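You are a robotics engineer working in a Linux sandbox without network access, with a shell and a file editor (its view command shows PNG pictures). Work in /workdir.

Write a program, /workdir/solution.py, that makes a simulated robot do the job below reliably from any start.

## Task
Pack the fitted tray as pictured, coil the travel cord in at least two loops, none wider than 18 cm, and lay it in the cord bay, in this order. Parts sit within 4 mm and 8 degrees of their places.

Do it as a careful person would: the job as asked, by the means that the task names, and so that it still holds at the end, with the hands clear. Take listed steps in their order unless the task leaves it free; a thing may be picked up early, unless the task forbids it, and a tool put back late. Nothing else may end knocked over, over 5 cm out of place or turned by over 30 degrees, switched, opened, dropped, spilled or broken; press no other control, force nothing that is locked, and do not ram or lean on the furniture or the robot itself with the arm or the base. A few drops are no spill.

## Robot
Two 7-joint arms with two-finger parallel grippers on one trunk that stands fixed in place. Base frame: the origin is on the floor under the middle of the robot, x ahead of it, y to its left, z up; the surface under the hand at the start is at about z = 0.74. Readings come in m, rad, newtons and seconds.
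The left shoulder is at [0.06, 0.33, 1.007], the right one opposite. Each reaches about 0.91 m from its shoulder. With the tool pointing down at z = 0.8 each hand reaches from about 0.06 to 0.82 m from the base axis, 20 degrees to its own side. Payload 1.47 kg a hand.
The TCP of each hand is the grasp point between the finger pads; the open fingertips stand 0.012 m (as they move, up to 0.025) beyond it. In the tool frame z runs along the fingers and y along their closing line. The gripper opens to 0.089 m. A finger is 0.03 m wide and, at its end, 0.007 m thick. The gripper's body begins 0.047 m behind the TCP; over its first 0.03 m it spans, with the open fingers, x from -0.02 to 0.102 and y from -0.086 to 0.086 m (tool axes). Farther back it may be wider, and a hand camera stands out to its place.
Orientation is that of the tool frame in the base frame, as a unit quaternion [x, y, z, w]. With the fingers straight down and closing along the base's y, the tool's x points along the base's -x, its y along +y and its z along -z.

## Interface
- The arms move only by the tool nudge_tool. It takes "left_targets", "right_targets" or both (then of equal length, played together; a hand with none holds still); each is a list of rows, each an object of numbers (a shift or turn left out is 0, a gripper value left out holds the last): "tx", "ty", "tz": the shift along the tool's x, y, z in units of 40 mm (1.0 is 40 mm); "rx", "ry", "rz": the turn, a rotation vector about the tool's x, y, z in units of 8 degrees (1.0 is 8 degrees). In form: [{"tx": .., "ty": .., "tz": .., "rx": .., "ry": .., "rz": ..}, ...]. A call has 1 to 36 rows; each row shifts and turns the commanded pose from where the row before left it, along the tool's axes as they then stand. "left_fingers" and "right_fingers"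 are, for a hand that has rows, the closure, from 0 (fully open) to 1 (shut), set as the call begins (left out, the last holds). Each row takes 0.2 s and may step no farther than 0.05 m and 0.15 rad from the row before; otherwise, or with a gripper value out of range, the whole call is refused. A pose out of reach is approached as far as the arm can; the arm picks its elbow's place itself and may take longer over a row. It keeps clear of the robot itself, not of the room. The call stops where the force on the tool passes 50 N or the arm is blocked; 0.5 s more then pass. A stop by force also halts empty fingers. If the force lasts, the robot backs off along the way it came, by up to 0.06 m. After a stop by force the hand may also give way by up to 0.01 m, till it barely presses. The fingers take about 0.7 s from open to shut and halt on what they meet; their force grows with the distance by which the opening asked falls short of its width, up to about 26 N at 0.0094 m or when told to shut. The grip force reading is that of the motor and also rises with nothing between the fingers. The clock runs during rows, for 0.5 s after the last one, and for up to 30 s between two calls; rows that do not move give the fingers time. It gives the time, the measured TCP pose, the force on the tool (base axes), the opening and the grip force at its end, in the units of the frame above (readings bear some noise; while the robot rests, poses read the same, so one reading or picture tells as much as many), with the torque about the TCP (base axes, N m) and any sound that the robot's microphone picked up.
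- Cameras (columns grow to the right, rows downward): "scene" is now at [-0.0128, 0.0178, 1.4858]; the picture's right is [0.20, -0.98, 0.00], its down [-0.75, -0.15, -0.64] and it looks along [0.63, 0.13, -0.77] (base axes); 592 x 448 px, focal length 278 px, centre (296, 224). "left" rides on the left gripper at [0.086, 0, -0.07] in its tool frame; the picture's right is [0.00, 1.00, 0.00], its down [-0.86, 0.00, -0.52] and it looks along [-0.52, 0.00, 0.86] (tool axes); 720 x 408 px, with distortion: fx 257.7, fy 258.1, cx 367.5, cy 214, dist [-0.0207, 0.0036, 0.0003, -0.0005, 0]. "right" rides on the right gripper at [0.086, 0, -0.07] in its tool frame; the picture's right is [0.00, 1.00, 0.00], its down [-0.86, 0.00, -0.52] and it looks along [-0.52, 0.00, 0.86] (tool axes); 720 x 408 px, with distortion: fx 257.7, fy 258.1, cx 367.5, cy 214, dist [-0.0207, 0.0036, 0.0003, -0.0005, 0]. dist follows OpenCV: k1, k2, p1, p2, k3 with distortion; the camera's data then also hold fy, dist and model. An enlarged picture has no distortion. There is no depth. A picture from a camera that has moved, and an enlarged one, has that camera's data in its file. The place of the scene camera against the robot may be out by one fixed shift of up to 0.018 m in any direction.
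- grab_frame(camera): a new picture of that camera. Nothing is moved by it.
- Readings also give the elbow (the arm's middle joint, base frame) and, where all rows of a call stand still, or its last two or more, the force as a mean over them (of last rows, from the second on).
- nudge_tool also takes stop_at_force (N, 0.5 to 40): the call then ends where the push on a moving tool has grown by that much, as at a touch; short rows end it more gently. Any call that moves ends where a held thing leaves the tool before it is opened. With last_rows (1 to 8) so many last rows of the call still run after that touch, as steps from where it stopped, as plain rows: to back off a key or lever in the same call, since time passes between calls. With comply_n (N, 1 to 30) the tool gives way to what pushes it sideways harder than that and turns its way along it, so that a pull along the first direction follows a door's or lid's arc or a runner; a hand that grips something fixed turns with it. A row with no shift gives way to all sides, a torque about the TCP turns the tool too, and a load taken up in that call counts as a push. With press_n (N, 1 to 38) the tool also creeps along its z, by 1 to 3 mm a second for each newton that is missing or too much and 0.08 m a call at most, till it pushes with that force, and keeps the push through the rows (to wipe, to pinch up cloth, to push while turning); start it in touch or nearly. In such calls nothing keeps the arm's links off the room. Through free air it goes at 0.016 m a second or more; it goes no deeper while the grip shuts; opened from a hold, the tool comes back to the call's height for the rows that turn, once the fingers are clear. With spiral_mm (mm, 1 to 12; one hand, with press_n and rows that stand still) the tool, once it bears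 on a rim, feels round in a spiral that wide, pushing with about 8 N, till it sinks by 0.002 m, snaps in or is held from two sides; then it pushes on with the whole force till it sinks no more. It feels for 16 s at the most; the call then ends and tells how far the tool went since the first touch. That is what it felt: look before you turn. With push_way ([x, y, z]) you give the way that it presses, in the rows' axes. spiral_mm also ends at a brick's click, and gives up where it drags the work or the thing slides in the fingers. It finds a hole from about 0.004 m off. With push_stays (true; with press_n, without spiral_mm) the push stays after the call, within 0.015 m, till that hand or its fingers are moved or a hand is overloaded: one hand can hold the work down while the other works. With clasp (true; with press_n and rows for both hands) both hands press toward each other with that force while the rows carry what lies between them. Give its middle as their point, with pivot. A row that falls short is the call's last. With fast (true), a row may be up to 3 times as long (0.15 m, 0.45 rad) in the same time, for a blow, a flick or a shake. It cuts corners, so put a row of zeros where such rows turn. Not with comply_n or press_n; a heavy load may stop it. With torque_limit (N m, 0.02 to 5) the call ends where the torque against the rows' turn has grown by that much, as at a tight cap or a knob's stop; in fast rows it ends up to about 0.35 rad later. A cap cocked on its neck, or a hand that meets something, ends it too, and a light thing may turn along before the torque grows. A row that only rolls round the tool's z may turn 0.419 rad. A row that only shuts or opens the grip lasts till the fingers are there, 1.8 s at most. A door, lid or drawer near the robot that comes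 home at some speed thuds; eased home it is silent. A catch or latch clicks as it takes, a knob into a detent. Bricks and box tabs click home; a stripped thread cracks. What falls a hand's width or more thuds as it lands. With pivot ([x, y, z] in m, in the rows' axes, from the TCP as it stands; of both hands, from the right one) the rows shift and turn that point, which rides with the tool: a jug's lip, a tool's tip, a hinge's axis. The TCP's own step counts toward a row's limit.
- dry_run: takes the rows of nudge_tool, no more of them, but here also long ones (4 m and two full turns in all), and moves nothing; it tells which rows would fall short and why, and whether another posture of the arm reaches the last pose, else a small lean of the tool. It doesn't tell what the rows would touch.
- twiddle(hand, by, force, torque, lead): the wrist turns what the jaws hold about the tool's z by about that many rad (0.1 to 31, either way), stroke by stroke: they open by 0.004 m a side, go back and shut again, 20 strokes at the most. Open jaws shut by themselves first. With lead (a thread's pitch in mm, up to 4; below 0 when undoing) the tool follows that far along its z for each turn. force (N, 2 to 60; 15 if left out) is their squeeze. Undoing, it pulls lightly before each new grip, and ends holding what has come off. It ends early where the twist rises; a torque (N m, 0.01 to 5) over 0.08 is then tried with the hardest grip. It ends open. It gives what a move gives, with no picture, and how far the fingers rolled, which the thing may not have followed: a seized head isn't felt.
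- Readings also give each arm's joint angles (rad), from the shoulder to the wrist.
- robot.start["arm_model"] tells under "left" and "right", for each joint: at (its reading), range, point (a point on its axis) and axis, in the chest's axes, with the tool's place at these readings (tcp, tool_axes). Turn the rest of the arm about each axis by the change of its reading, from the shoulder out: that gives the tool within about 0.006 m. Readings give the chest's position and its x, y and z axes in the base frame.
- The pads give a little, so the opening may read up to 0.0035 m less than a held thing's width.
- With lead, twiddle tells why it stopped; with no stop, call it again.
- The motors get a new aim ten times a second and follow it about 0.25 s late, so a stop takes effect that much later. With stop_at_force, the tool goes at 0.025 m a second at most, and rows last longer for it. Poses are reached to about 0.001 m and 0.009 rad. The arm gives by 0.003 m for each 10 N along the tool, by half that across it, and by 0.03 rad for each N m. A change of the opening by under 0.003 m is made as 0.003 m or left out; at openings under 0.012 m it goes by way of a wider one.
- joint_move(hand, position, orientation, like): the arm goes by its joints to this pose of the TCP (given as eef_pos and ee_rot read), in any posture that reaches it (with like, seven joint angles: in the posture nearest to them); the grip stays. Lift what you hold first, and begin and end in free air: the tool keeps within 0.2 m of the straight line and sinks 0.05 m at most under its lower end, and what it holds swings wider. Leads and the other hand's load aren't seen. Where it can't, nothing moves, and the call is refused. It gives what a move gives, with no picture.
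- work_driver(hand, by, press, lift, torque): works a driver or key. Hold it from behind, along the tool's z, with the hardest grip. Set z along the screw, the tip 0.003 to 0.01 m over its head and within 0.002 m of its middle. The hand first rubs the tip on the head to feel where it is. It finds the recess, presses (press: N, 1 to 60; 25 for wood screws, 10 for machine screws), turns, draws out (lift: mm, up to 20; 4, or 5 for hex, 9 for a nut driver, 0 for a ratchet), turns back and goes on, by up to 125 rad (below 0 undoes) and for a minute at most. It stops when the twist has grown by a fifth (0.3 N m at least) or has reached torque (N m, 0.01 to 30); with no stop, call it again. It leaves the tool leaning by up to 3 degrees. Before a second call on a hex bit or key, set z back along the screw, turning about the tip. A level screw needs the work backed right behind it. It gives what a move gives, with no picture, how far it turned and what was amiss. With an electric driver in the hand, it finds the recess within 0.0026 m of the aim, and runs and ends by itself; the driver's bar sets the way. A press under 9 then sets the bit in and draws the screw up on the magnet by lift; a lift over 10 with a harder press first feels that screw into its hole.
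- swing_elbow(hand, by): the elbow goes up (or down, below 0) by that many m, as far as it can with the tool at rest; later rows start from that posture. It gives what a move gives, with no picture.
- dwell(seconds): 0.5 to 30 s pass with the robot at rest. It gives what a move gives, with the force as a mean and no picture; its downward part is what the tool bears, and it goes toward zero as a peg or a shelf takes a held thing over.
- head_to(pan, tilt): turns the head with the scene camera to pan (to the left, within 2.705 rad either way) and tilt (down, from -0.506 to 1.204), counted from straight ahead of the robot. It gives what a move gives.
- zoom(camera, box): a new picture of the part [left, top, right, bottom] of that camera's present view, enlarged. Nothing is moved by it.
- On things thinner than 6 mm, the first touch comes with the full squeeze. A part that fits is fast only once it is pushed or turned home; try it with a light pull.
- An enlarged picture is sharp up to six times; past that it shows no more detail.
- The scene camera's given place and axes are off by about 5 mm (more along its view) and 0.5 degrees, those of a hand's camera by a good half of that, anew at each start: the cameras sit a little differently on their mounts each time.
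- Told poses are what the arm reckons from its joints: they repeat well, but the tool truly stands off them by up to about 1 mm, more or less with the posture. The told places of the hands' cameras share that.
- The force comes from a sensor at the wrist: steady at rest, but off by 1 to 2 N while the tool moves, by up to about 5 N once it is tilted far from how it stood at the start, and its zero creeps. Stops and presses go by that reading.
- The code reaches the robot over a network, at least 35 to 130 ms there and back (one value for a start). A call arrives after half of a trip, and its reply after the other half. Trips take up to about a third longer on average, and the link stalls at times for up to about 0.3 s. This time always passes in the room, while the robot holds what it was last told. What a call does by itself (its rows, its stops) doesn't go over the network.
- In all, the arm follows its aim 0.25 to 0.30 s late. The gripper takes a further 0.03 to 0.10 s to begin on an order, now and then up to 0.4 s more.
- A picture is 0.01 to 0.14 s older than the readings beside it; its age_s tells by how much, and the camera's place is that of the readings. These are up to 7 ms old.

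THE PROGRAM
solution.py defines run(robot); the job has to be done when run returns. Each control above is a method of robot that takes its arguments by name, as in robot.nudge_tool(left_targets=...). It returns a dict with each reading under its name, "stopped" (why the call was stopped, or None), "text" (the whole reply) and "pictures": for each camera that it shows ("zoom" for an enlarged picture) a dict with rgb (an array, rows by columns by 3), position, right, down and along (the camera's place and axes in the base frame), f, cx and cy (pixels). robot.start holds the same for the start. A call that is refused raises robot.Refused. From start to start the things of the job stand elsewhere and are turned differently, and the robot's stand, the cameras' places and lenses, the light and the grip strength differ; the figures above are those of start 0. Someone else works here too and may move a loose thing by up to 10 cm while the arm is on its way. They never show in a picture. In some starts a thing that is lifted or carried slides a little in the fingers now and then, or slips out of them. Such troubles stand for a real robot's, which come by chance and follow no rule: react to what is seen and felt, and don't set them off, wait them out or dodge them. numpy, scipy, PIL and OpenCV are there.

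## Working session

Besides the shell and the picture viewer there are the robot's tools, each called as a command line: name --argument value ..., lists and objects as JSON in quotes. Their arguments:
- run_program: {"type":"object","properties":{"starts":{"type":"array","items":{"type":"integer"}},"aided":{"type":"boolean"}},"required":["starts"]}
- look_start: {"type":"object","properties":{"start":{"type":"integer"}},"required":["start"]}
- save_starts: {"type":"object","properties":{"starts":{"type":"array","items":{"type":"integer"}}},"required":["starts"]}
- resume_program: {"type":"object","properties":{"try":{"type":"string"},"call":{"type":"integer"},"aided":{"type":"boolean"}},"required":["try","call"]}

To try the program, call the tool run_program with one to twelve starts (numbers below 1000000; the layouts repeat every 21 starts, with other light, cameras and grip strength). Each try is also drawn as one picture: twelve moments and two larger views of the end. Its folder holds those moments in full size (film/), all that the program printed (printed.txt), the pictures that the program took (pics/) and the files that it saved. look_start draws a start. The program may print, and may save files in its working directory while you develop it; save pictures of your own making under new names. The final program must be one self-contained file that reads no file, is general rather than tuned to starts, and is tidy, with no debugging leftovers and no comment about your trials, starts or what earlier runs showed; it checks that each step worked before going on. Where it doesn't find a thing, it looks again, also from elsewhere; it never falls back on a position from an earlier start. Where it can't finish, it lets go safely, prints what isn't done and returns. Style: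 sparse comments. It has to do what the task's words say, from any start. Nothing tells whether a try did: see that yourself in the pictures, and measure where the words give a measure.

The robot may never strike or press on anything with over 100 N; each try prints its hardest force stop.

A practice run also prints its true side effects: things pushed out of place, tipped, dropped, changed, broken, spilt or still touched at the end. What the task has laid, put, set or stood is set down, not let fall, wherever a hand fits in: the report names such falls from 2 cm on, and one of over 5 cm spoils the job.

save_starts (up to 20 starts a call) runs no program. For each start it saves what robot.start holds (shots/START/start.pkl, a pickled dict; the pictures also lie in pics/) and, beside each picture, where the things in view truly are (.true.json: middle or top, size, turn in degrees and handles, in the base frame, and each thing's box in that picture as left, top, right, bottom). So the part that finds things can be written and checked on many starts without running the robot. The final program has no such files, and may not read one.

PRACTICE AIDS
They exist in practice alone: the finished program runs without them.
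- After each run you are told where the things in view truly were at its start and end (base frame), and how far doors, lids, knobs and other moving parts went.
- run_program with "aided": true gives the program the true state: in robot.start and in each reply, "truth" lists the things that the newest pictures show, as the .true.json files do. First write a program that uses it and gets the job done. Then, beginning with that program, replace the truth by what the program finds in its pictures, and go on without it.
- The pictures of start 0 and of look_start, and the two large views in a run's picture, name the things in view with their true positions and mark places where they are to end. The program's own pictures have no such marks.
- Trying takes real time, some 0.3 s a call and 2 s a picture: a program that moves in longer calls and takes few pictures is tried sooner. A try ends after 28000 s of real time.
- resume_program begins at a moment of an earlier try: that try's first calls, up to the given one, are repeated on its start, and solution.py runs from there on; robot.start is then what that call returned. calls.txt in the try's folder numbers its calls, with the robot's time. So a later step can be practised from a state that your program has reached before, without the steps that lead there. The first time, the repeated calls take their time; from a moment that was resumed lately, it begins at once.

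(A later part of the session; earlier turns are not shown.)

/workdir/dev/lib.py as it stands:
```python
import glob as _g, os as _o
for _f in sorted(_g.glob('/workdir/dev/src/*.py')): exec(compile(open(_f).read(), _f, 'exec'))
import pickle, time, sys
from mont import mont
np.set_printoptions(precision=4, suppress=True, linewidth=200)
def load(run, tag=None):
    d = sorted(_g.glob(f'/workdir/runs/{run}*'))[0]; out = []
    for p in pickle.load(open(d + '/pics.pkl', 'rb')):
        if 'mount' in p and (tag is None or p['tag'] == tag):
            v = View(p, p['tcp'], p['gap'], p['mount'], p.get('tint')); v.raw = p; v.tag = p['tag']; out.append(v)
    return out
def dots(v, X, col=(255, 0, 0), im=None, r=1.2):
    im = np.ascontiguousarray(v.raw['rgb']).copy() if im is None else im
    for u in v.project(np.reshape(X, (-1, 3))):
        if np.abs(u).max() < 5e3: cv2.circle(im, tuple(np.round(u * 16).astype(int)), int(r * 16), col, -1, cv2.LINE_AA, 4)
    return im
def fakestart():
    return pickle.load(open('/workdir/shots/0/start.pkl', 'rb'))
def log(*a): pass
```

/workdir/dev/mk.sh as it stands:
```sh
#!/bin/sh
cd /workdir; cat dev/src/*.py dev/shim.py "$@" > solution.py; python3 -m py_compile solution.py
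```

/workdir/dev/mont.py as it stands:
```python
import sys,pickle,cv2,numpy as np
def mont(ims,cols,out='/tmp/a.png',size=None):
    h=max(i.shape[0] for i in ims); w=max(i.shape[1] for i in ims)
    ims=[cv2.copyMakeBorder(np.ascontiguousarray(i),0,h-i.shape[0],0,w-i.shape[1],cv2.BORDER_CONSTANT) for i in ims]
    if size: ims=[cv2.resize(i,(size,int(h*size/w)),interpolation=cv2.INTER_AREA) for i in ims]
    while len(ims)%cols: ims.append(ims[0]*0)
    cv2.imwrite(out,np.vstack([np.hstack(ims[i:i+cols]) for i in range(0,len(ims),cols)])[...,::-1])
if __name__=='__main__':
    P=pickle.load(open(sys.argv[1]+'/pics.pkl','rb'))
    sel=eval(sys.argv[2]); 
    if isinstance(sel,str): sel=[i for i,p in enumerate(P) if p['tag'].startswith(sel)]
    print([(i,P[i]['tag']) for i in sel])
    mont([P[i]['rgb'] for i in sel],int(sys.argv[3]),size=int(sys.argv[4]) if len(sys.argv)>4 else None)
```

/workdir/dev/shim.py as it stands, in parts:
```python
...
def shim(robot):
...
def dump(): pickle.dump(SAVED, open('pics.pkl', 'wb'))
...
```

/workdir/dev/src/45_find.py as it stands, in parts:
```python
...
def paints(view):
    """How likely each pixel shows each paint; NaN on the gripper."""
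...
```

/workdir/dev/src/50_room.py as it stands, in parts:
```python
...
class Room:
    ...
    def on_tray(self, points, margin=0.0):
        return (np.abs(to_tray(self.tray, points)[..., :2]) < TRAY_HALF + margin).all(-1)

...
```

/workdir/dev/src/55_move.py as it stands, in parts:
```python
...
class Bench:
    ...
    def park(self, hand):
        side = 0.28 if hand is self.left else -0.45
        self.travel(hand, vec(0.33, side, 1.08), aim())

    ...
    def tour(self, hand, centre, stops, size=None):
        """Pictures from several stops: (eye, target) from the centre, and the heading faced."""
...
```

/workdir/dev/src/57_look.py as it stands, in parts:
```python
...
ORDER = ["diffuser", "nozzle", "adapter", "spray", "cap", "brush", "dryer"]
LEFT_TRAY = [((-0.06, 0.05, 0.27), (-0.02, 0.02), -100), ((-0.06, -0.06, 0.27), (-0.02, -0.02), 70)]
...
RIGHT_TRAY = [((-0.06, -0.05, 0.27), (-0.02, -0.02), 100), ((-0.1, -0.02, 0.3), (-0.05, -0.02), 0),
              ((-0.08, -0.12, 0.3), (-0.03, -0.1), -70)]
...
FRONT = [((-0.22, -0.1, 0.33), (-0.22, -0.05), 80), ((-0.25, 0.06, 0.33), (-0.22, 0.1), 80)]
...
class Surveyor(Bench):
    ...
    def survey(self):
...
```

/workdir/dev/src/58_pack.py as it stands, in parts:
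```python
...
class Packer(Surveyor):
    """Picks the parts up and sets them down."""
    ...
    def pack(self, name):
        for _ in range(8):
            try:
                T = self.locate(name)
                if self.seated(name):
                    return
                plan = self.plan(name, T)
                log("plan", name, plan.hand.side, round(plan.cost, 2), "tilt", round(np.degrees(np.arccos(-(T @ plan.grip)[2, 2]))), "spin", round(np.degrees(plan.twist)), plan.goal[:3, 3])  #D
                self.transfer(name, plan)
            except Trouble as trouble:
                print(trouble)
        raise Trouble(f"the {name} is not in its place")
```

run_program --starts '[0]' --aided true

```text
start 0: the program ran to its end; ended at 432 s after 252 calls; force stops 0; side effects: none; picture: runs/016_start0/film.png
truly, at the start (base frame, m): blue travel dryer middle [0.731, 0.453, 0.761], turned -92.0 degrees; diffuser bowl middle [0.6, -0.26, 0.768], turned -70.0 degrees; styling nozzle middle [0.854, -0.149, 0.767], turned 129.0 degrees; plug adapter middle [0.645, -0.136, 0.76], turned -63.0 degrees; heat spray middle [0.748, -0.352, 0.775], turned 129.0 degrees; round brush middle [0.758, -0.195, 0.755], turned -85.0 degrees; heat spray cap middle [0.511, -0.308, 0.752], turned -66.0 degrees; travel cord middle [0.511, 0.258, 0.743]; cord bay top [0.586, 0.012, 0.745], turned -90.0 degrees; travel dryer plug middle [0.465, -0.223, 0.748], turned -180.0 degrees; lint filter middle [0.5, -0.44, 0.749], turned -90.0 degrees; motor carrier middle [0.6, -0.43, 0.752], turned -90.0 degrees; fitted tray middle [0.625, 0.11, 0.762], turned -90.0 degrees; filter cap middle [0.5, -0.53, 0.752], turned -90.0 degrees; mica sleeve middle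 [0.7, -0.44, 0.771], turned -90.0 degrees
truly, at the end (base frame, m): blue travel dryer middle [0.731, 0.453, 0.761], turned -92.0 degrees; diffuser bowl middle [0.635, 0.159, 0.773], turned -52.0 degrees; styling nozzle middle [0.587, 0.015, 0.772], turned 120.0 degrees; plug adapter middle [0.645, -0.136, 0.76], turned -63.0 degrees; heat spray middle [0.748, -0.352, 0.775], turned 129.0 degrees; round brush middle [0.758, -0.195, 0.755], turned -85.0 degrees; heat spray cap middle [0.511, -0.308, 0.752], turned -66.0 degrees; travel cord middle [0.511, 0.258, 0.743]; cord bay top [0.586, 0.013, 0.745], turned -90.0 degrees; fitted tray middle [0.625, 0.111, 0.762], turned -90.0 degrees; travel dryer plug middle [0.465, -0.223, 0.748], turned -180.0 degrees
] 0.0 0.46 #21
seated? diffuser [ 0.0061 -0.3655  0.    ] 0.0 #21
confirm nozzle [ 0.3545 -0.0012  0.    ] -0.2 0.74 #25
confirm adapter [-0.256  -0.5781  0.    ] 0.3 0.67 #25
confirm spray [ 0.1017 -0.5071  0.    ] 0.0 0.69 #25
confirm cap [ 0.0957 -0.0132  0.    ] 0.0 0.67 #25
confirm brush [ 0.2508 -0.2612  0.    ] -0.1 0.64 #25
seated? nozzle [ 138.3 -409.9   -5. ] 39.5 #25
plan nozzle right 1.4 tilt 30 spin -9 [0.585  0.0139 0.745 ] #25
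confirm nozzle [-0.5957 -0.8835  0.    ] -0.8 0.82 #26
gripped nozzle right 0.0556 0.056 [-0.6811 -0.5199  0.7164] 25.9 #26
first [ 0.6 -0.1  2.2] [-0.   3.5  0. ] 0.8 #27
carried None lift 0.036 0.0556 [0.2 0.  0.5] #27
second [-1.7 -0.4  1.1] [ 0.    -0.318 -0.   ] 0.1 #28
down None [ 0.7457 -0.0619  0.2001] [0.7 0.3 2.1] #28
refit tray [-1.1 -0.6  1.2] 0.83 #30
confirm nozzle [0.1335 0.2381 0.    ] 1.2 0.21 #30
search nozzle [0.5851 0.0141 0.745 ] 0.21 #30
search nozzle [0.6488 0.3556 0.74  ] 0.06 #33
search nozzle [ 0.6035 -0.4305  0.74  ] 0.21 #37
search nozzle [0.6979 0.4425 0.74  ] 0.18 #39
search nozzle [0.5865 0.0138 0.745 ] 0.2 #41
the nozzle is nowhere to be seen
search nozzle [0.651  0.3514 0.74  ] 0.07 #44
search nozzle [ 0.5954 -0.4267  0.74  ] 0.23 #48
search nozzle [0.6954 0.4313 0.74  ] 0.19 #50
search nozzle [0.5862 0.0141 0.745 ] 0.21 #52
the nozzle is nowhere to be seen
search nozzle [ 0.4814 -0.172   0.74  ] 0.08 #55
search nozzle [ 0.6015 -0.4257  0.74  ] 0.2 #59
search nozzle [0.6938 0.4556 0.74  ] 0.23 #61
search nozzle [0.5864 0.0139 0.745 ] 0.21 #63
the nozzle is nowhere to be seen
search nozzle [0.6391 0.1416 0.745 ] 0.15 #66
search nozzle [ 0.496  -0.5149  0.74  ] 0.21 #70
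search nozzle [0.6974 0.443  0.74  ] 0.2 #72
search nozzle [0.58   0.0121 0.745 ] 0.16 #74
the nozzle is nowhere to be seen
search nozzle [ 0.4731 -0.1918  0.74  ] 0.1 #77
search nozzle [ 0.4956 -0.5157  0.74  ] 0.19 #81
search nozzle [0.6975 0.445  0.74  ] 0.18 #83
search nozzle [0.5907 0.0069 0.745 ] 0.13 #85
the nozzle is nowhere to be seen
search nozzle [ 0.4762 -0.1837  0.74  ] 0.09 #88
search nozzle [ 0.6021 -0.4258  0.74  ] 0.23 #92
search nozzle [0.6889 0.4424 0.74  ] 0.21 #94
search nozzle [0.5864 0.0141 0.745 ] 0.21 #96
the nozzle is nowhere to be seen
search nozzle [ 0.4706 -0.2033  0.74  ] 0.07 #99
search nozzle [ 0.5007 -0.5147  0.74  ] 0.18 #103
search nozzle [0.6901 0.4408 0.74  ] 0.22 #105
search nozzle [0.5863 0.0139 0.745 ] 0.2 #107
the nozzle is nowhere to be seen
gave up: the nozzle is not in its place
```

```bash
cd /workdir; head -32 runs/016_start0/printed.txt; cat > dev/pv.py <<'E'
"""pv.py run i j k ... : pictures (1-based as logged) with their paint maps"""
from lib import *
V=load(sys.argv[1]); ims=[]; COL=dict(table=(90,160,160),tray=(230,220,150),grey=(130,130,130),white=(255,255,255),black=(0,0,0),pink=(255,90,170),wood=(170,100,30),blue=(30,60,255))
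for i in sys.argv[2:]:
    v=V[abs(int(i))-1]; ims.append(v.raw['rgb'])
    if int(i)<0:
        p=paints(v); t=sum(p.values()); im=sum(np.nan_to_num(p[k])[...,None]*COL[k] for k in p)+np.nan_to_num(1-t)[...,None]*(255,0,0); ims.append(im.astype(np.uint8))
ims=[cv2.resize(im,(600,340),interpolation=cv2.INTER_AREA) for im in ims]; c=2 if len(ims) in (2,4) else min(3,len(ims))
while len(ims)%c: ims.append(ims[0]*0)
cv2.imwrite('/tmp/a.png',np.vstack([np.hstack(ims[i:i+c]) for i in range(0,len(ims),c)])[...,::-1])
E
python3 dev/pv.py 016 -27 -28 -29 -21 20
```

```text
tray [0.6239 0.1102 0.0001] 0.9 #12
search diffuser [ 0.599  -0.2607  0.74  ] 0.67 #12
search nozzle [ 0.8528 -0.1482  0.74  ] 0.81 #12
search adapter [ 0.6438 -0.1361  0.74  ] 0.72 #12
search spray [ 0.7475 -0.3522  0.74  ] 0.66 #12
search cap [ 0.509  -0.3075  0.74  ] 0.69 #12
search brush [ 0.7569 -0.1946  0.74  ] 0.63 #12
search dryer [0.6527 0.5036 0.782 ] 0.68 #12
confirm diffuser [0.2156 0.1795 0.    ] 0.0 0.67 #16
confirm nozzle [-0.2092 -0.1902  0.    ] -0.0 0.82 #16
confirm adapter [0.3128 0.0488 0.    ] -0.7 0.71 #16
confirm spray [-0.1582  0.1268  0.    ] 0.0 0.69 #16
confirm cap [ 0.2897 -0.27    0.    ] 0.0 0.75 #16
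confirm brush [-0.0146 -0.1741  0.    ] 0.2 0.59 #16
seated? diffuser [ -34.7 -418.7   -5. ] 0.0 #16
plan diffuser right 0.1 tilt 12 spin 15 [0.6339 0.1582 0.745 ] #16
confirm diffuser [-0.9905  0.2351  0.    ] 0.0 0.67 #17
gripped diffuser right 0.0504 0.051 [ 0.2206 -0.6924  0.4447] 25.6 #17
first [-0.4  0.  -1.8] [ 0.  -2.6 -0. ] 0.7 #18
carried None lift 0.047 0.05 [ 0.3 -0.1  0.3] #18
second [-0.6  0.9  7.3] [ 0.      0.7654 -0.    ] 0.35 #19
down stopped in row 9 (right hand): the force on the tool changed by as much as was asked; the commanded pose now lies on the row's line, as far along as the tool got [-0.1  0.2  8.6] [0.2 0.3 0.8] #19
refit tray [ 0.4  1.6 -3. ] 0.84 #21
confirm diffuser [0.5 1.2 0. ] 0.0 0.46 #21
seated? diffuser [ 0.0061 -0.3655  0.    ] 0.0 #21
confirm nozzle [ 0.3545 -0.0012  0.    ] -0.2 0.74 #25
confirm adapter [-0.256  -0.5781  0.    ] 0.3 0.67 #25
confirm spray [ 0.1017 -0.5071  0.    ] 0.0 0.69 #25
confirm cap [ 0.0957 -0.0132  0.    ] 0.0 0.67 #25
confirm brush [ 0.2508 -0.2612  0.    ] -0.1 0.64 #25
seated? nozzle [ 138.3 -409.9   -5. ] 39.5 #25
plan nozzle right 1.4 tilt 30 spin -9 [0.585  0.0139 0.745 ] #25
```

View /tmp/a.png

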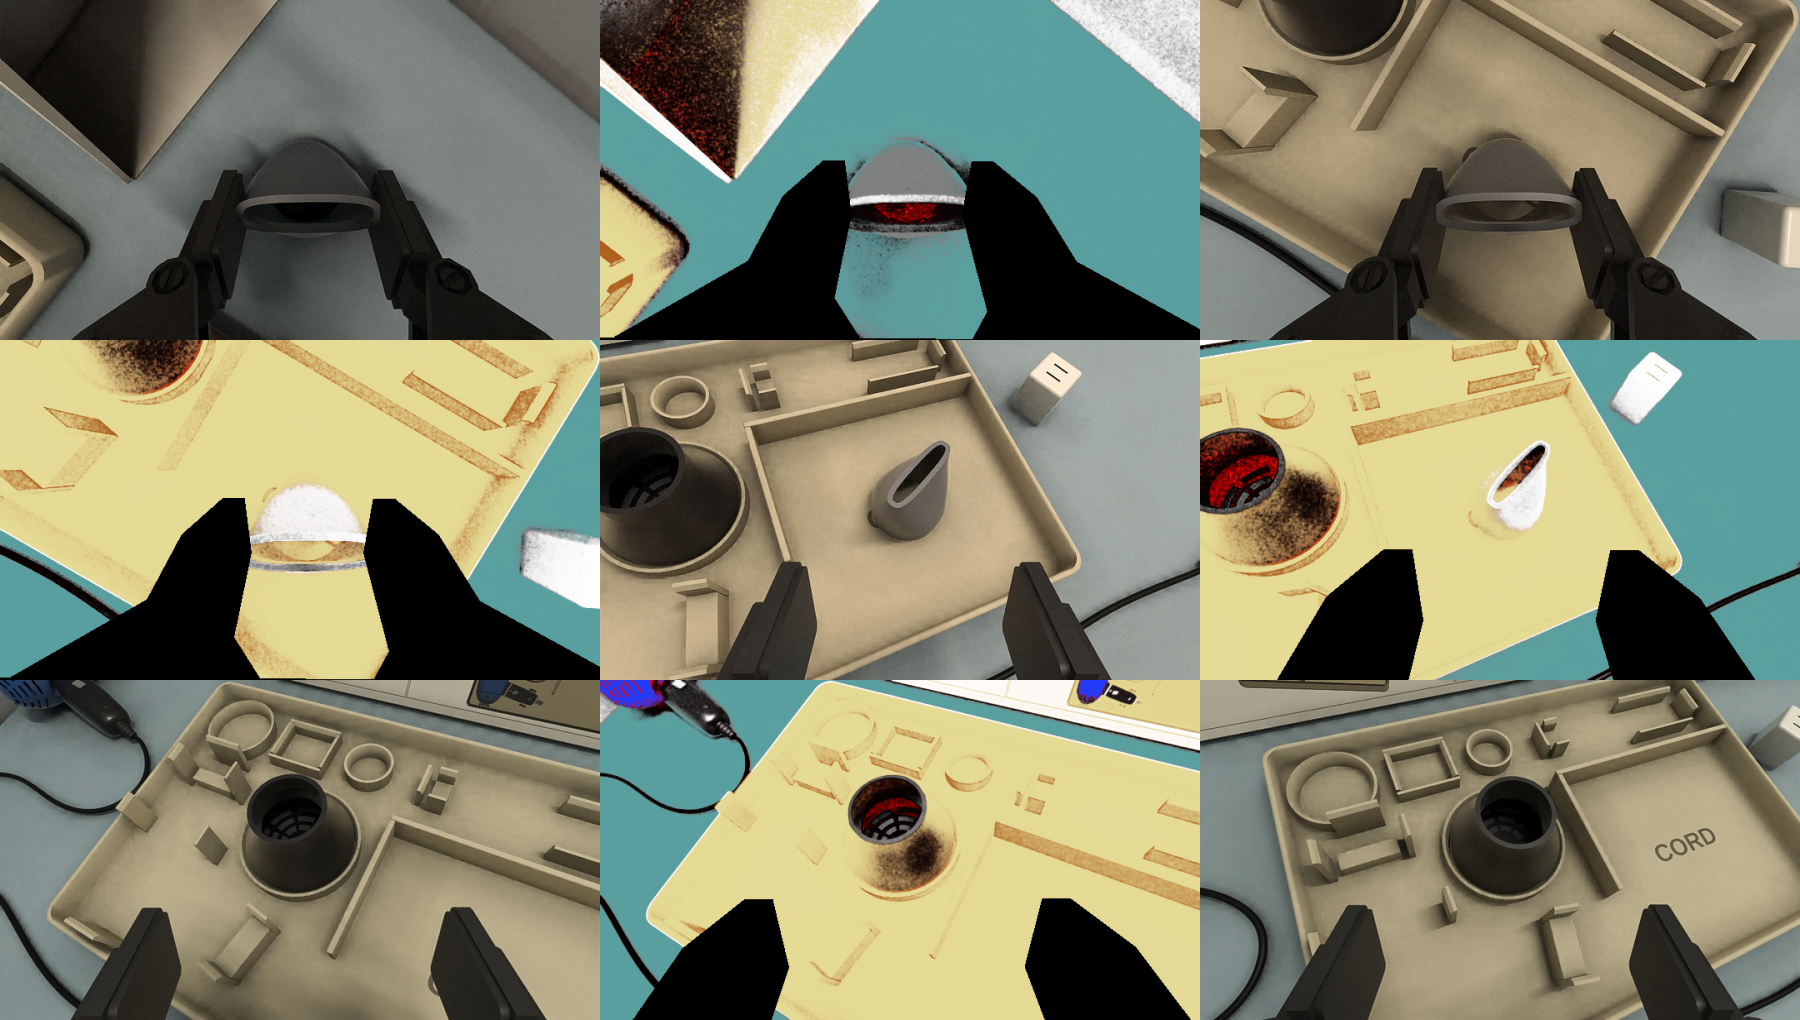

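```bash
cd /workdir; cat > dev/e_pack.py <<'E'
_like = likeness
import json
def run(robot):
    global likeness
    shim(robot); b = Packer(robot)
    likeness = lambda name, T, views: 0.8 if b.room.on_tray(T[:3, 3]) and name != 'x' else _like(name, T, views)
    try:
        b.survey()
        for name in ORDER: b.pack(name)
        TAG[0] = 'END'; b.tour(b.right, b.room.tray, RIGHT_TRAY); b.tour(b.left, b.room.tray, LEFT_TRAY); b.tour(b.right, b.room.tray, FRONT)
        b.park(b.left); b.park(b.right)
    except Trouble as t: print('gave up:', t)
    finally: dump(); pickle.dump((b.room.tray, b.room.parts), open('room.pkl', 'wb')); print('\n' * 1500)
E
sed -i 's/        for _ in range(8):/        for _ in range(4):/' dev/src/58_pack.py; dev/mk.sh dev/e_pack.py
```

```text
(no output)
```

run_program --starts '[0]' --aided true

```text
start 0: the program ran to its end; ended at 545 s after 310 calls; force stops 0; side effects: none; picture: runs/017_start0/film.png
truly, at the start (base frame, m): blue travel dryer middle [0.731, 0.453, 0.761], turned -92.0 degrees; diffuser bowl middle [0.6, -0.26, 0.768], turned -70.0 degrees; styling nozzle middle [0.854, -0.149, 0.767], turned 129.0 degrees; plug adapter middle [0.645, -0.136, 0.76], turned -63.0 degrees; heat spray middle [0.748, -0.352, 0.775], turned 129.0 degrees; round brush middle [0.758, -0.195, 0.755], turned -85.0 degrees; heat spray cap middle [0.511, -0.308, 0.752], turned -66.0 degrees; travel cord middle [0.511, 0.258, 0.743]; cord bay top [0.586, 0.012, 0.745], turned -90.0 degrees; travel dryer plug middle [0.465, -0.223, 0.748], turned -180.0 degrees; lint filter middle [0.5, -0.44, 0.749], turned -90.0 degrees; motor carrier middle [0.6, -0.43, 0.752], turned -90.0 degrees; fitted tray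 middle [0.625, 0.11, 0.762], turned -90.0 degrees; filter cap middle [0.5, -0.53, 0.752], turned -90.0 degrees; mica sleeve middle [0.7, -0.44, 0.771], turned -90.0 degrees
truly, at the end (base frame, m): blue travel dryer middle [0.593, 0.197, 0.781], turned -89.0 degrees; diffuser bowl middle [0.634, 0.158, 0.773], turned -55.0 degrees; styling nozzle middle [0.713, 0.261, 0.772], turned 91.0 degrees; plug adapter middle [0.712, 0.196, 0.765], turned -90.0 degrees; heat spray middle [0.714, 0.14, 0.78], turned -156.0 degrees; round brush middle [0.71, 0.015, 0.761], turned -89.0 degrees; heat spray cap middle [0.714, 0.14, 0.809], turned -51.0 degrees; travel cord middle [0.441, 0.134, 0.757]; cord bay top [0.585, 0.012, 0.745], turned -90.0 degrees; lint filter middle [0.5, -0.44, 0.749], turned -90.0 degrees; filter cap middle [0.5, -0.53, 0.752], turned -90.0 degrees; travel dryer plug middle [0.465, -0.225, 0.748], turned -165.0 degrees; motor carrier middle [0.6, -0.43, 0.752], turned -90.0 degrees; fan rotor middle [0.6, -0.53, 0.753], turned -90.0 degrees
   -0.3509 -0.    ] 0.56 #80
carried None lift 0.048 0.036 [-0.1 -0.2 -3.5] #80
second [-0.5  0.3  2.8] [-0.   4.2 -0. ] 0.67 #81
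down stopped in row 10 (left hand): the force on the tool changed by as much as was asked; the commanded pose now lies on the row's line, as far along as the tool got [ 0.8 -0.2  4.1] [ 0.8 -1.6 -1.7] #81
refit tray [ 0.3618 -0.046  -0.9472] 0.67 #83
confirm dryer [ 0.8 -5.2  0. ] 1.6 0.71 #83
seated? dryer [ 1.2 -3.7  0. ] 1.7 #83
plan dryer left 0.39 tilt 0 spin -2 [0.5113 0.2506 0.781 ] #83
confirm dryer [ 0.4986 -0.066   0.    ] 0.2 0.69 #84
gripped dryer left 0.036 0.0357 [-0.2606 -0.2948  0.2567] 25.6 #84
first [ 0.1067 -0.6065  0.362 ] [ 0.     -0.1733 -0.    ] 0.7 #85
carried None lift 0.047 0.036 [ 0.2 -0.1 -3.6] #85
second [ 0.2302  0.0577 -0.4199] [-0.      0.0618 -0.    ] 0.69 #86
down None [ 0.2 -1.1  0.1] [ 0.9 -0.3 -0.2] #86
refit tray [ 0.5 -0.3  4. ] 0.7 #88
confirm dryer [ 0.3 -3.1  0. ] 0.5 0.69 #88
seated? dryer [ 0.5 -2.  -0. ] 0.3 #88
```

```bash
cd /workdir; grep -v "^confirm\|^$" runs/017_start0/printed.txt | cut -c1-150 | sed 's/the force on the tool changed.*got//' | tail -n +9;  tail -1 /tmp/p2_58.log | cut -c1-400
```

```text
seated? diffuser [ -35.1 -418.5   -5. ] 0.0 #16
plan diffuser right 0.1 tilt 12 spin 15 [0.6339 0.1582 0.745 ] #16
gripped diffuser right 0.0504 0.051 [-0.0056 -0.1044  0.2447] 26.4 #17
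first [ 0.4  0.  -1.4] [ 0.  -1.9 -0. ] 0.69 #18
carried None lift 0.048 0.0504 [ 0.6 -0.1  0.1] #18
second [ 0.6767 -0.168  -0.3392] [-0.     -0.0467  0.    ] 0.76 #19
down None [-0.1157 -0.6495 -0.2939] [0.4 0.2 1.9] #19
refit tray [-0.4423  0.3818 -0.2078] 0.74 #21
seated? diffuser [1.  0.1 0. ] 0.0 #21
seated? nozzle [ 139.1 -408.7   -5. ] 39.2 #25
plan nozzle right 1.36 tilt 30 spin -9 [0.5845 0.0126 0.745 ] #25
gripped nozzle right 0.0556 0.056 [ 0.1233 -0.5063  0.3164] 25.3 #26
first [ 0.8 -0.5  2.5] [-0.   3.5  0. ] 0.79 #27
carried None lift 0.036 0.0556 [-0.1 -0.2  0.1] #27
second [-2.2 -0.4  0.9] [-0.     -0.8237 -0.    ] 0.77 #28
down stopped in row 10 (right hand): the force on the tool changed by as much as was asked; the commanded pose now lies on the row's line, as far alon
refit tray [-0.1 -0.1  1.3] 0.81 #30
seated? nozzle [-127.7 -247.3    0. ] 30.8 #30
plan nozzle left 1.15 tilt 30 spin -31 [0.7132 0.2606 0.745 ] #30
gripped nozzle left 0.0556 0.056 [0.9 1.2 0.3] 26.1 #31
first [ 0.6167 -0.3262 -0.2901] [-0.     -0.1638  0.    ] 0.73 #32
carried None lift 0.036 0.0556 [ 0.1 -1.1 -0.8] #32
second [-0.211  -0.0725  0.0549] [-0.    -0.195  0.   ] 0.75 #33
down None [ 0.1572 -0.6948 -0.301 ] [ 0.1 -0.5  1.8] #33
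refit tray [ 0.4417 -0.0608 -0.5105] 0.77 #35
seated? nozzle [-0.2842  0.0741 -0.    ] 0.4 #35
seated? adapter [ -70.4 -331.2   -5. ] 30.2 #39
plan adapter right 0.19 tilt 0 spin 0 [0.5849 0.0124 0.745 ] #39
gripped adapter right 0.0381 0.038 [0.1187 0.215  0.2567] 26.0 #40
first [-2.5 -0.1  0.6] [-0.  -2.4  0. ] 0.63 #41
carried None lift 0.036 0.0381 [-0.3  0.5 -0.5] #41
second [-0.0751 -0.4142 -0.1782] [ 0.     -0.8623 -0.    ] 0.76 #42
down stopped in row 10 (right hand): the force on the tool changed by as much as was asked; the commanded pose now lies on the row's line, as far alon
refit tray [-0.8  0.  -1.3] 0.75 #44
seated? adapter [-129.3 -182.7    0. ] 30.3 #44
plan adapter left 0.37 tilt 0 spin -30 [0.7131 0.1954 0.745 ] #44
gripped adapter left 0.0318 0.032 [-0.1373 -0.715   0.2873] 25.3 #45
first [-1.  -0.1  0.9] [-0.  -1.5 -0. ] 0.76 #46
carried None lift 0.036 0.0318 [-0.2 -0.1 -0.7] #46
second [-1.9 -0.   0.3] [-0.  -2.6 -0. ] 0.79 #47
down None [-0.468   0.0457 -0.5002] [ 1.2 -0.2  2.4] #47
refit tray [-0.1 -0.2  2.4] 0.71 #49
seated? adapter [-1.2  0.3  0. ] -0.3 #49
seated? spray [  34.6 -490.6   -5. ] 0.0 #53
plan spray right 0.96 tilt 24 spin 75 [0.7128 0.1385 0.745 ] #53
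gripped spray right 0.028 0.028 [-0.2367  0.0392 -0.4951] 25.5 #54
first [-0.5027 -0.3892  0.1704] [-0.     -0.0431 -0.    ] 0.71 #55
carried None lift 0.037 0.028 [0.2 0.2 0.2] #55
second [ 0.5981 -0.1802 -0.4279] [ 0.      0.0488 -0.    ] 0.69 #56
down None [0.4398 0.0021 0.8001] [-0.6  0.   3.4] #56
refit tray [0.0064 0.2624 0.2989] 0.62 #58
seated? spray [0.9273 0.8083 0.    ] 0.0 #58
seated? cap [-204.5 -446.9  -54.3] 0.0 #62
plan cap left 0.84 tilt 18 spin 15 [0.7138 0.1396 0.7943] #62
gripped cap left 0.0276 0.028 [-0.5479  0.3891  0.043 ] 25.5 #63
first [-0.2716 -0.0486  0.0521] [-0.    -0.272 -0.   ] 0.79 #64
carried None lift 0.035 0.0276 [-0.1 -0.6 -0.4] #64
second [ 0.3014 -0.0808 -0.4252] [-0.    0.45  0.  ] 0.68 #65
down stopped in row 10 (left hand): the force on the tool changed by as much as was asked; the commanded pose now lies on the row's line, as far along
refit tray [ 0.3916 -0.1796  0.0483] 0.64 #67
seated? cap [1.2 0.5 0. ] 0.0 #67
seated? brush [  46.4 -208.2   -5. ] 4.6 #71
plan brush right 1.08 tilt 12 spin -5 [0.7085 0.0141 0.745 ] #71
gripped brush right 0.0161 0.016 [-0.1716  0.2672  0.1442] 25.9 #72
first [-0.0162 -0.6967  0.1592] [0.     0.4803 0.    ] 0.68 #73
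carried None lift 0.037 0.0161 [-0.1  0.  -0.2] #73
second [ 0.0936 -0.0565 -0.475 ] [ 0.      0.1249 -0.    ] 0.72 #74
down None [ 0.5163  0.1563 -0.2412] [-0.6  0.1  2.2] #74
refit tray [-1.3  0.3 -1.1] 0.72 #76
seated? brush [0.4353 0.8995 0.    ] 0.5 #76
seated? dryer [140.1 253.9 -13.9] -1.3 #78
plan dryer left 0.13 tilt 16 spin 1 [0.5109 0.2506 0.781 ] #78
gripped dryer left 0.036 0.0357 [-0.0192  0.7846  0.4322] 26.3 #79
first [ 1.8 -1.3 -1.9] [ 0.     -0.3509 -0.    ] 0.56 #80
carried None lift 0.048 0.036 [-0.1 -0.2 -3.5] #80
second [-0.5  0.3  2.8] [-0.   4.2 -0. ] 0.67 #81
down stopped in row 10 (left hand): the force on the tool changed by as much as was asked; the commanded pose now lies on the row's line, as far along
refit tray [ 0.3618 -0.046  -0.9472] 0.67 #83
seated? dryer [ 1.2 -3.7  0. ] 1.7 #83
plan dryer left 0.39 tilt 0 spin -2 [0.5113 0.2506 0.781 ] #83
gripped dryer left 0.036 0.0357 [-0.2606 -0.2948  0.2567] 25.6 #84
first [ 0.1067 -0.6065  0.362 ] [ 0.     -0.1733 -0.    ] 0.7 #85
carried None lift 0.047 0.036 [ 0.2 -0.1 -3.6] #85
second [ 0.2302  0.0577 -0.4199] [-0.      0.0618 -0.    ] 0.69 #86
down None [ 0.2 -1.1  0.1] [ 0.9 -0.3 -0.2] #86
refit tray [ 0.5 -0.3  4. ] 0.7 #88
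seated? dryer [ 0.5 -2.  -0. ] 0.3 #88
126 126.09 196.47 s 0.71 [0.426, -0.261, 0.907, -107.954, 0.48, -0.371, 0.954, -16.489, 0.504, -0.272, 1.015, 123.965, 0.597, 0.03, 0.86, 128.106, 0.594, 0.04, 0.904, 136.133, 0.505, 0.216, 0.858, 181.345, 0.55, 0.004, 0.783, 237.109, 5.707, 1.734, -5.292, 13.336, -36.793, 10.083, 4.64, -1.98]
```

View /workdir/runs/017_start0/film.png

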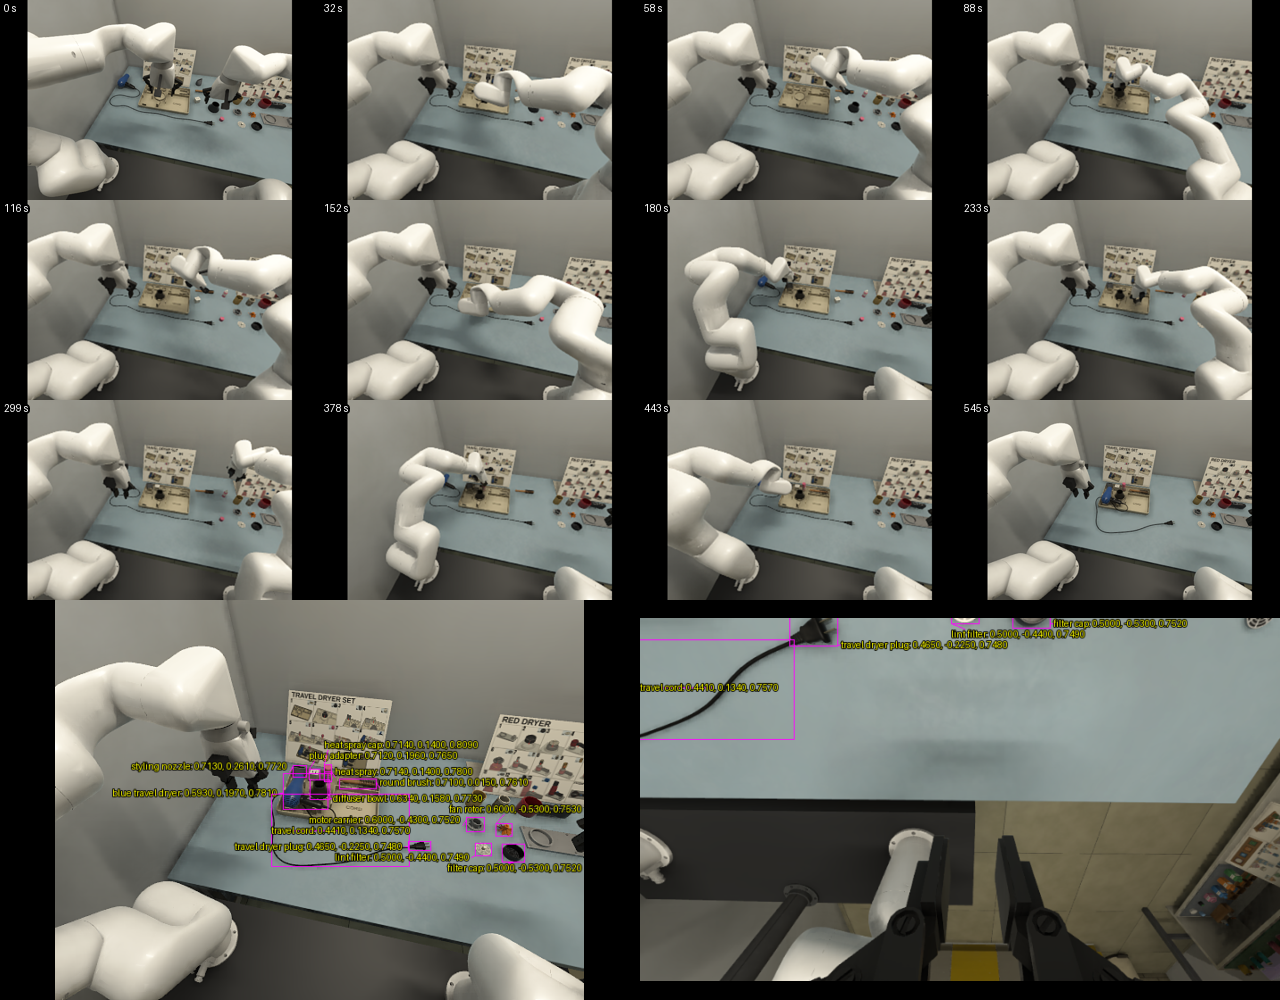

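```bash
cd /workdir; grep -n "^down" runs/017_start0/printed.txt | sed 's/the force on the tool changed.*got//'; cut -c1-30 /tmp/p2_58.log | awk 'NR%6==0'; wc -l runs/017_start0/calls.txt; tail -3 runs/017_start0/calls.txt | cut -c1-200
```

```text
22:down None [-0.1157 -0.6495 -0.2939] [0.4 0.2 1.9] #19
38:down stopped in row 10 (right hand):  [ 1.2 -0.3  0.1] [0.3 0.2 1.6] #28
48:down None [ 0.1572 -0.6948 -0.301 ] [ 0.1 -0.5  1.8] #33
63:down stopped in row 10 (right hand):  [ 0.2153 -0.0564 -0.1   ] [0.1 0.1 0.8] #42
73:down None [-0.468   0.0457 -0.5002] [ 1.2 -0.2  2.4] #47
87:down None [0.4398 0.0021 0.8001] [-0.6  0.   3.4] #56
100:down stopped in row 10 (left hand):  [1.  0.1 2.2] [-0.3 -0.6  0.7] #65
112:down None [ 0.5163  0.1563 -0.2412] [-0.6  0.1  2.2] #74
124:down stopped in row 10 (left hand):  [ 0.8 -0.2  4.1] [ 0.8 -1.6 -1.7] #81
134:down None [ 0.2 -1.1  0.1] [ 0.9 -0.3 -0.2] #86
5 74.65 119.57 s 0.81 [0.436, 
11 79.01 100.33 s 0.78 [0.442,
17 74.53 106.8 s 0.74 [0.463, 
23 80.32 103.98 s 0.77 [0.455,
29 71.71 90.85 s 0.73 [0.461, 
35 55.9 108.97 s 0.81 [0.46, -
41 75.74 103.53 s 0.89 [0.447,
47 40.28 91.89 s 0.92 [0.467, 
53 79.41 119.64 s 0.98 [0.428,
59 64.85 106.84 s 0.94 [0.426,
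65 41.69 82.35 s 0.93 [0.415, 
71 54.71 99.07 s 0.84 [0.421, 
77 52.7 81.75 s 0.84 [0.455, -
83 39.36 72.54 s 0.88 [0.475, 
89 50.33 98.7 s 0.85 [0.477, -
95 53.08 110.31 s 0.88 [0.45, 
101 38.0 119.87 s 0.88 [0.489,
107 49.73 111.03 s 0.8 [0.493,
113 34.22 93.08 s 0.8 [0.429, 
119 43.17 97.17 s 0.73 [0.408,
125 39.11 101.19 s 0.7 [0.427,
310 runs/017_start0/calls.txt
308 542.3 s joint_move
309 542.4 s zoom
310 544.7 s joint_move
```

```bash
cd /workdir; pkill -f p2.py; python3 dev/pv.py 017 89 90 91 92 94 95 65 66 67
```

```text
(no output)
```

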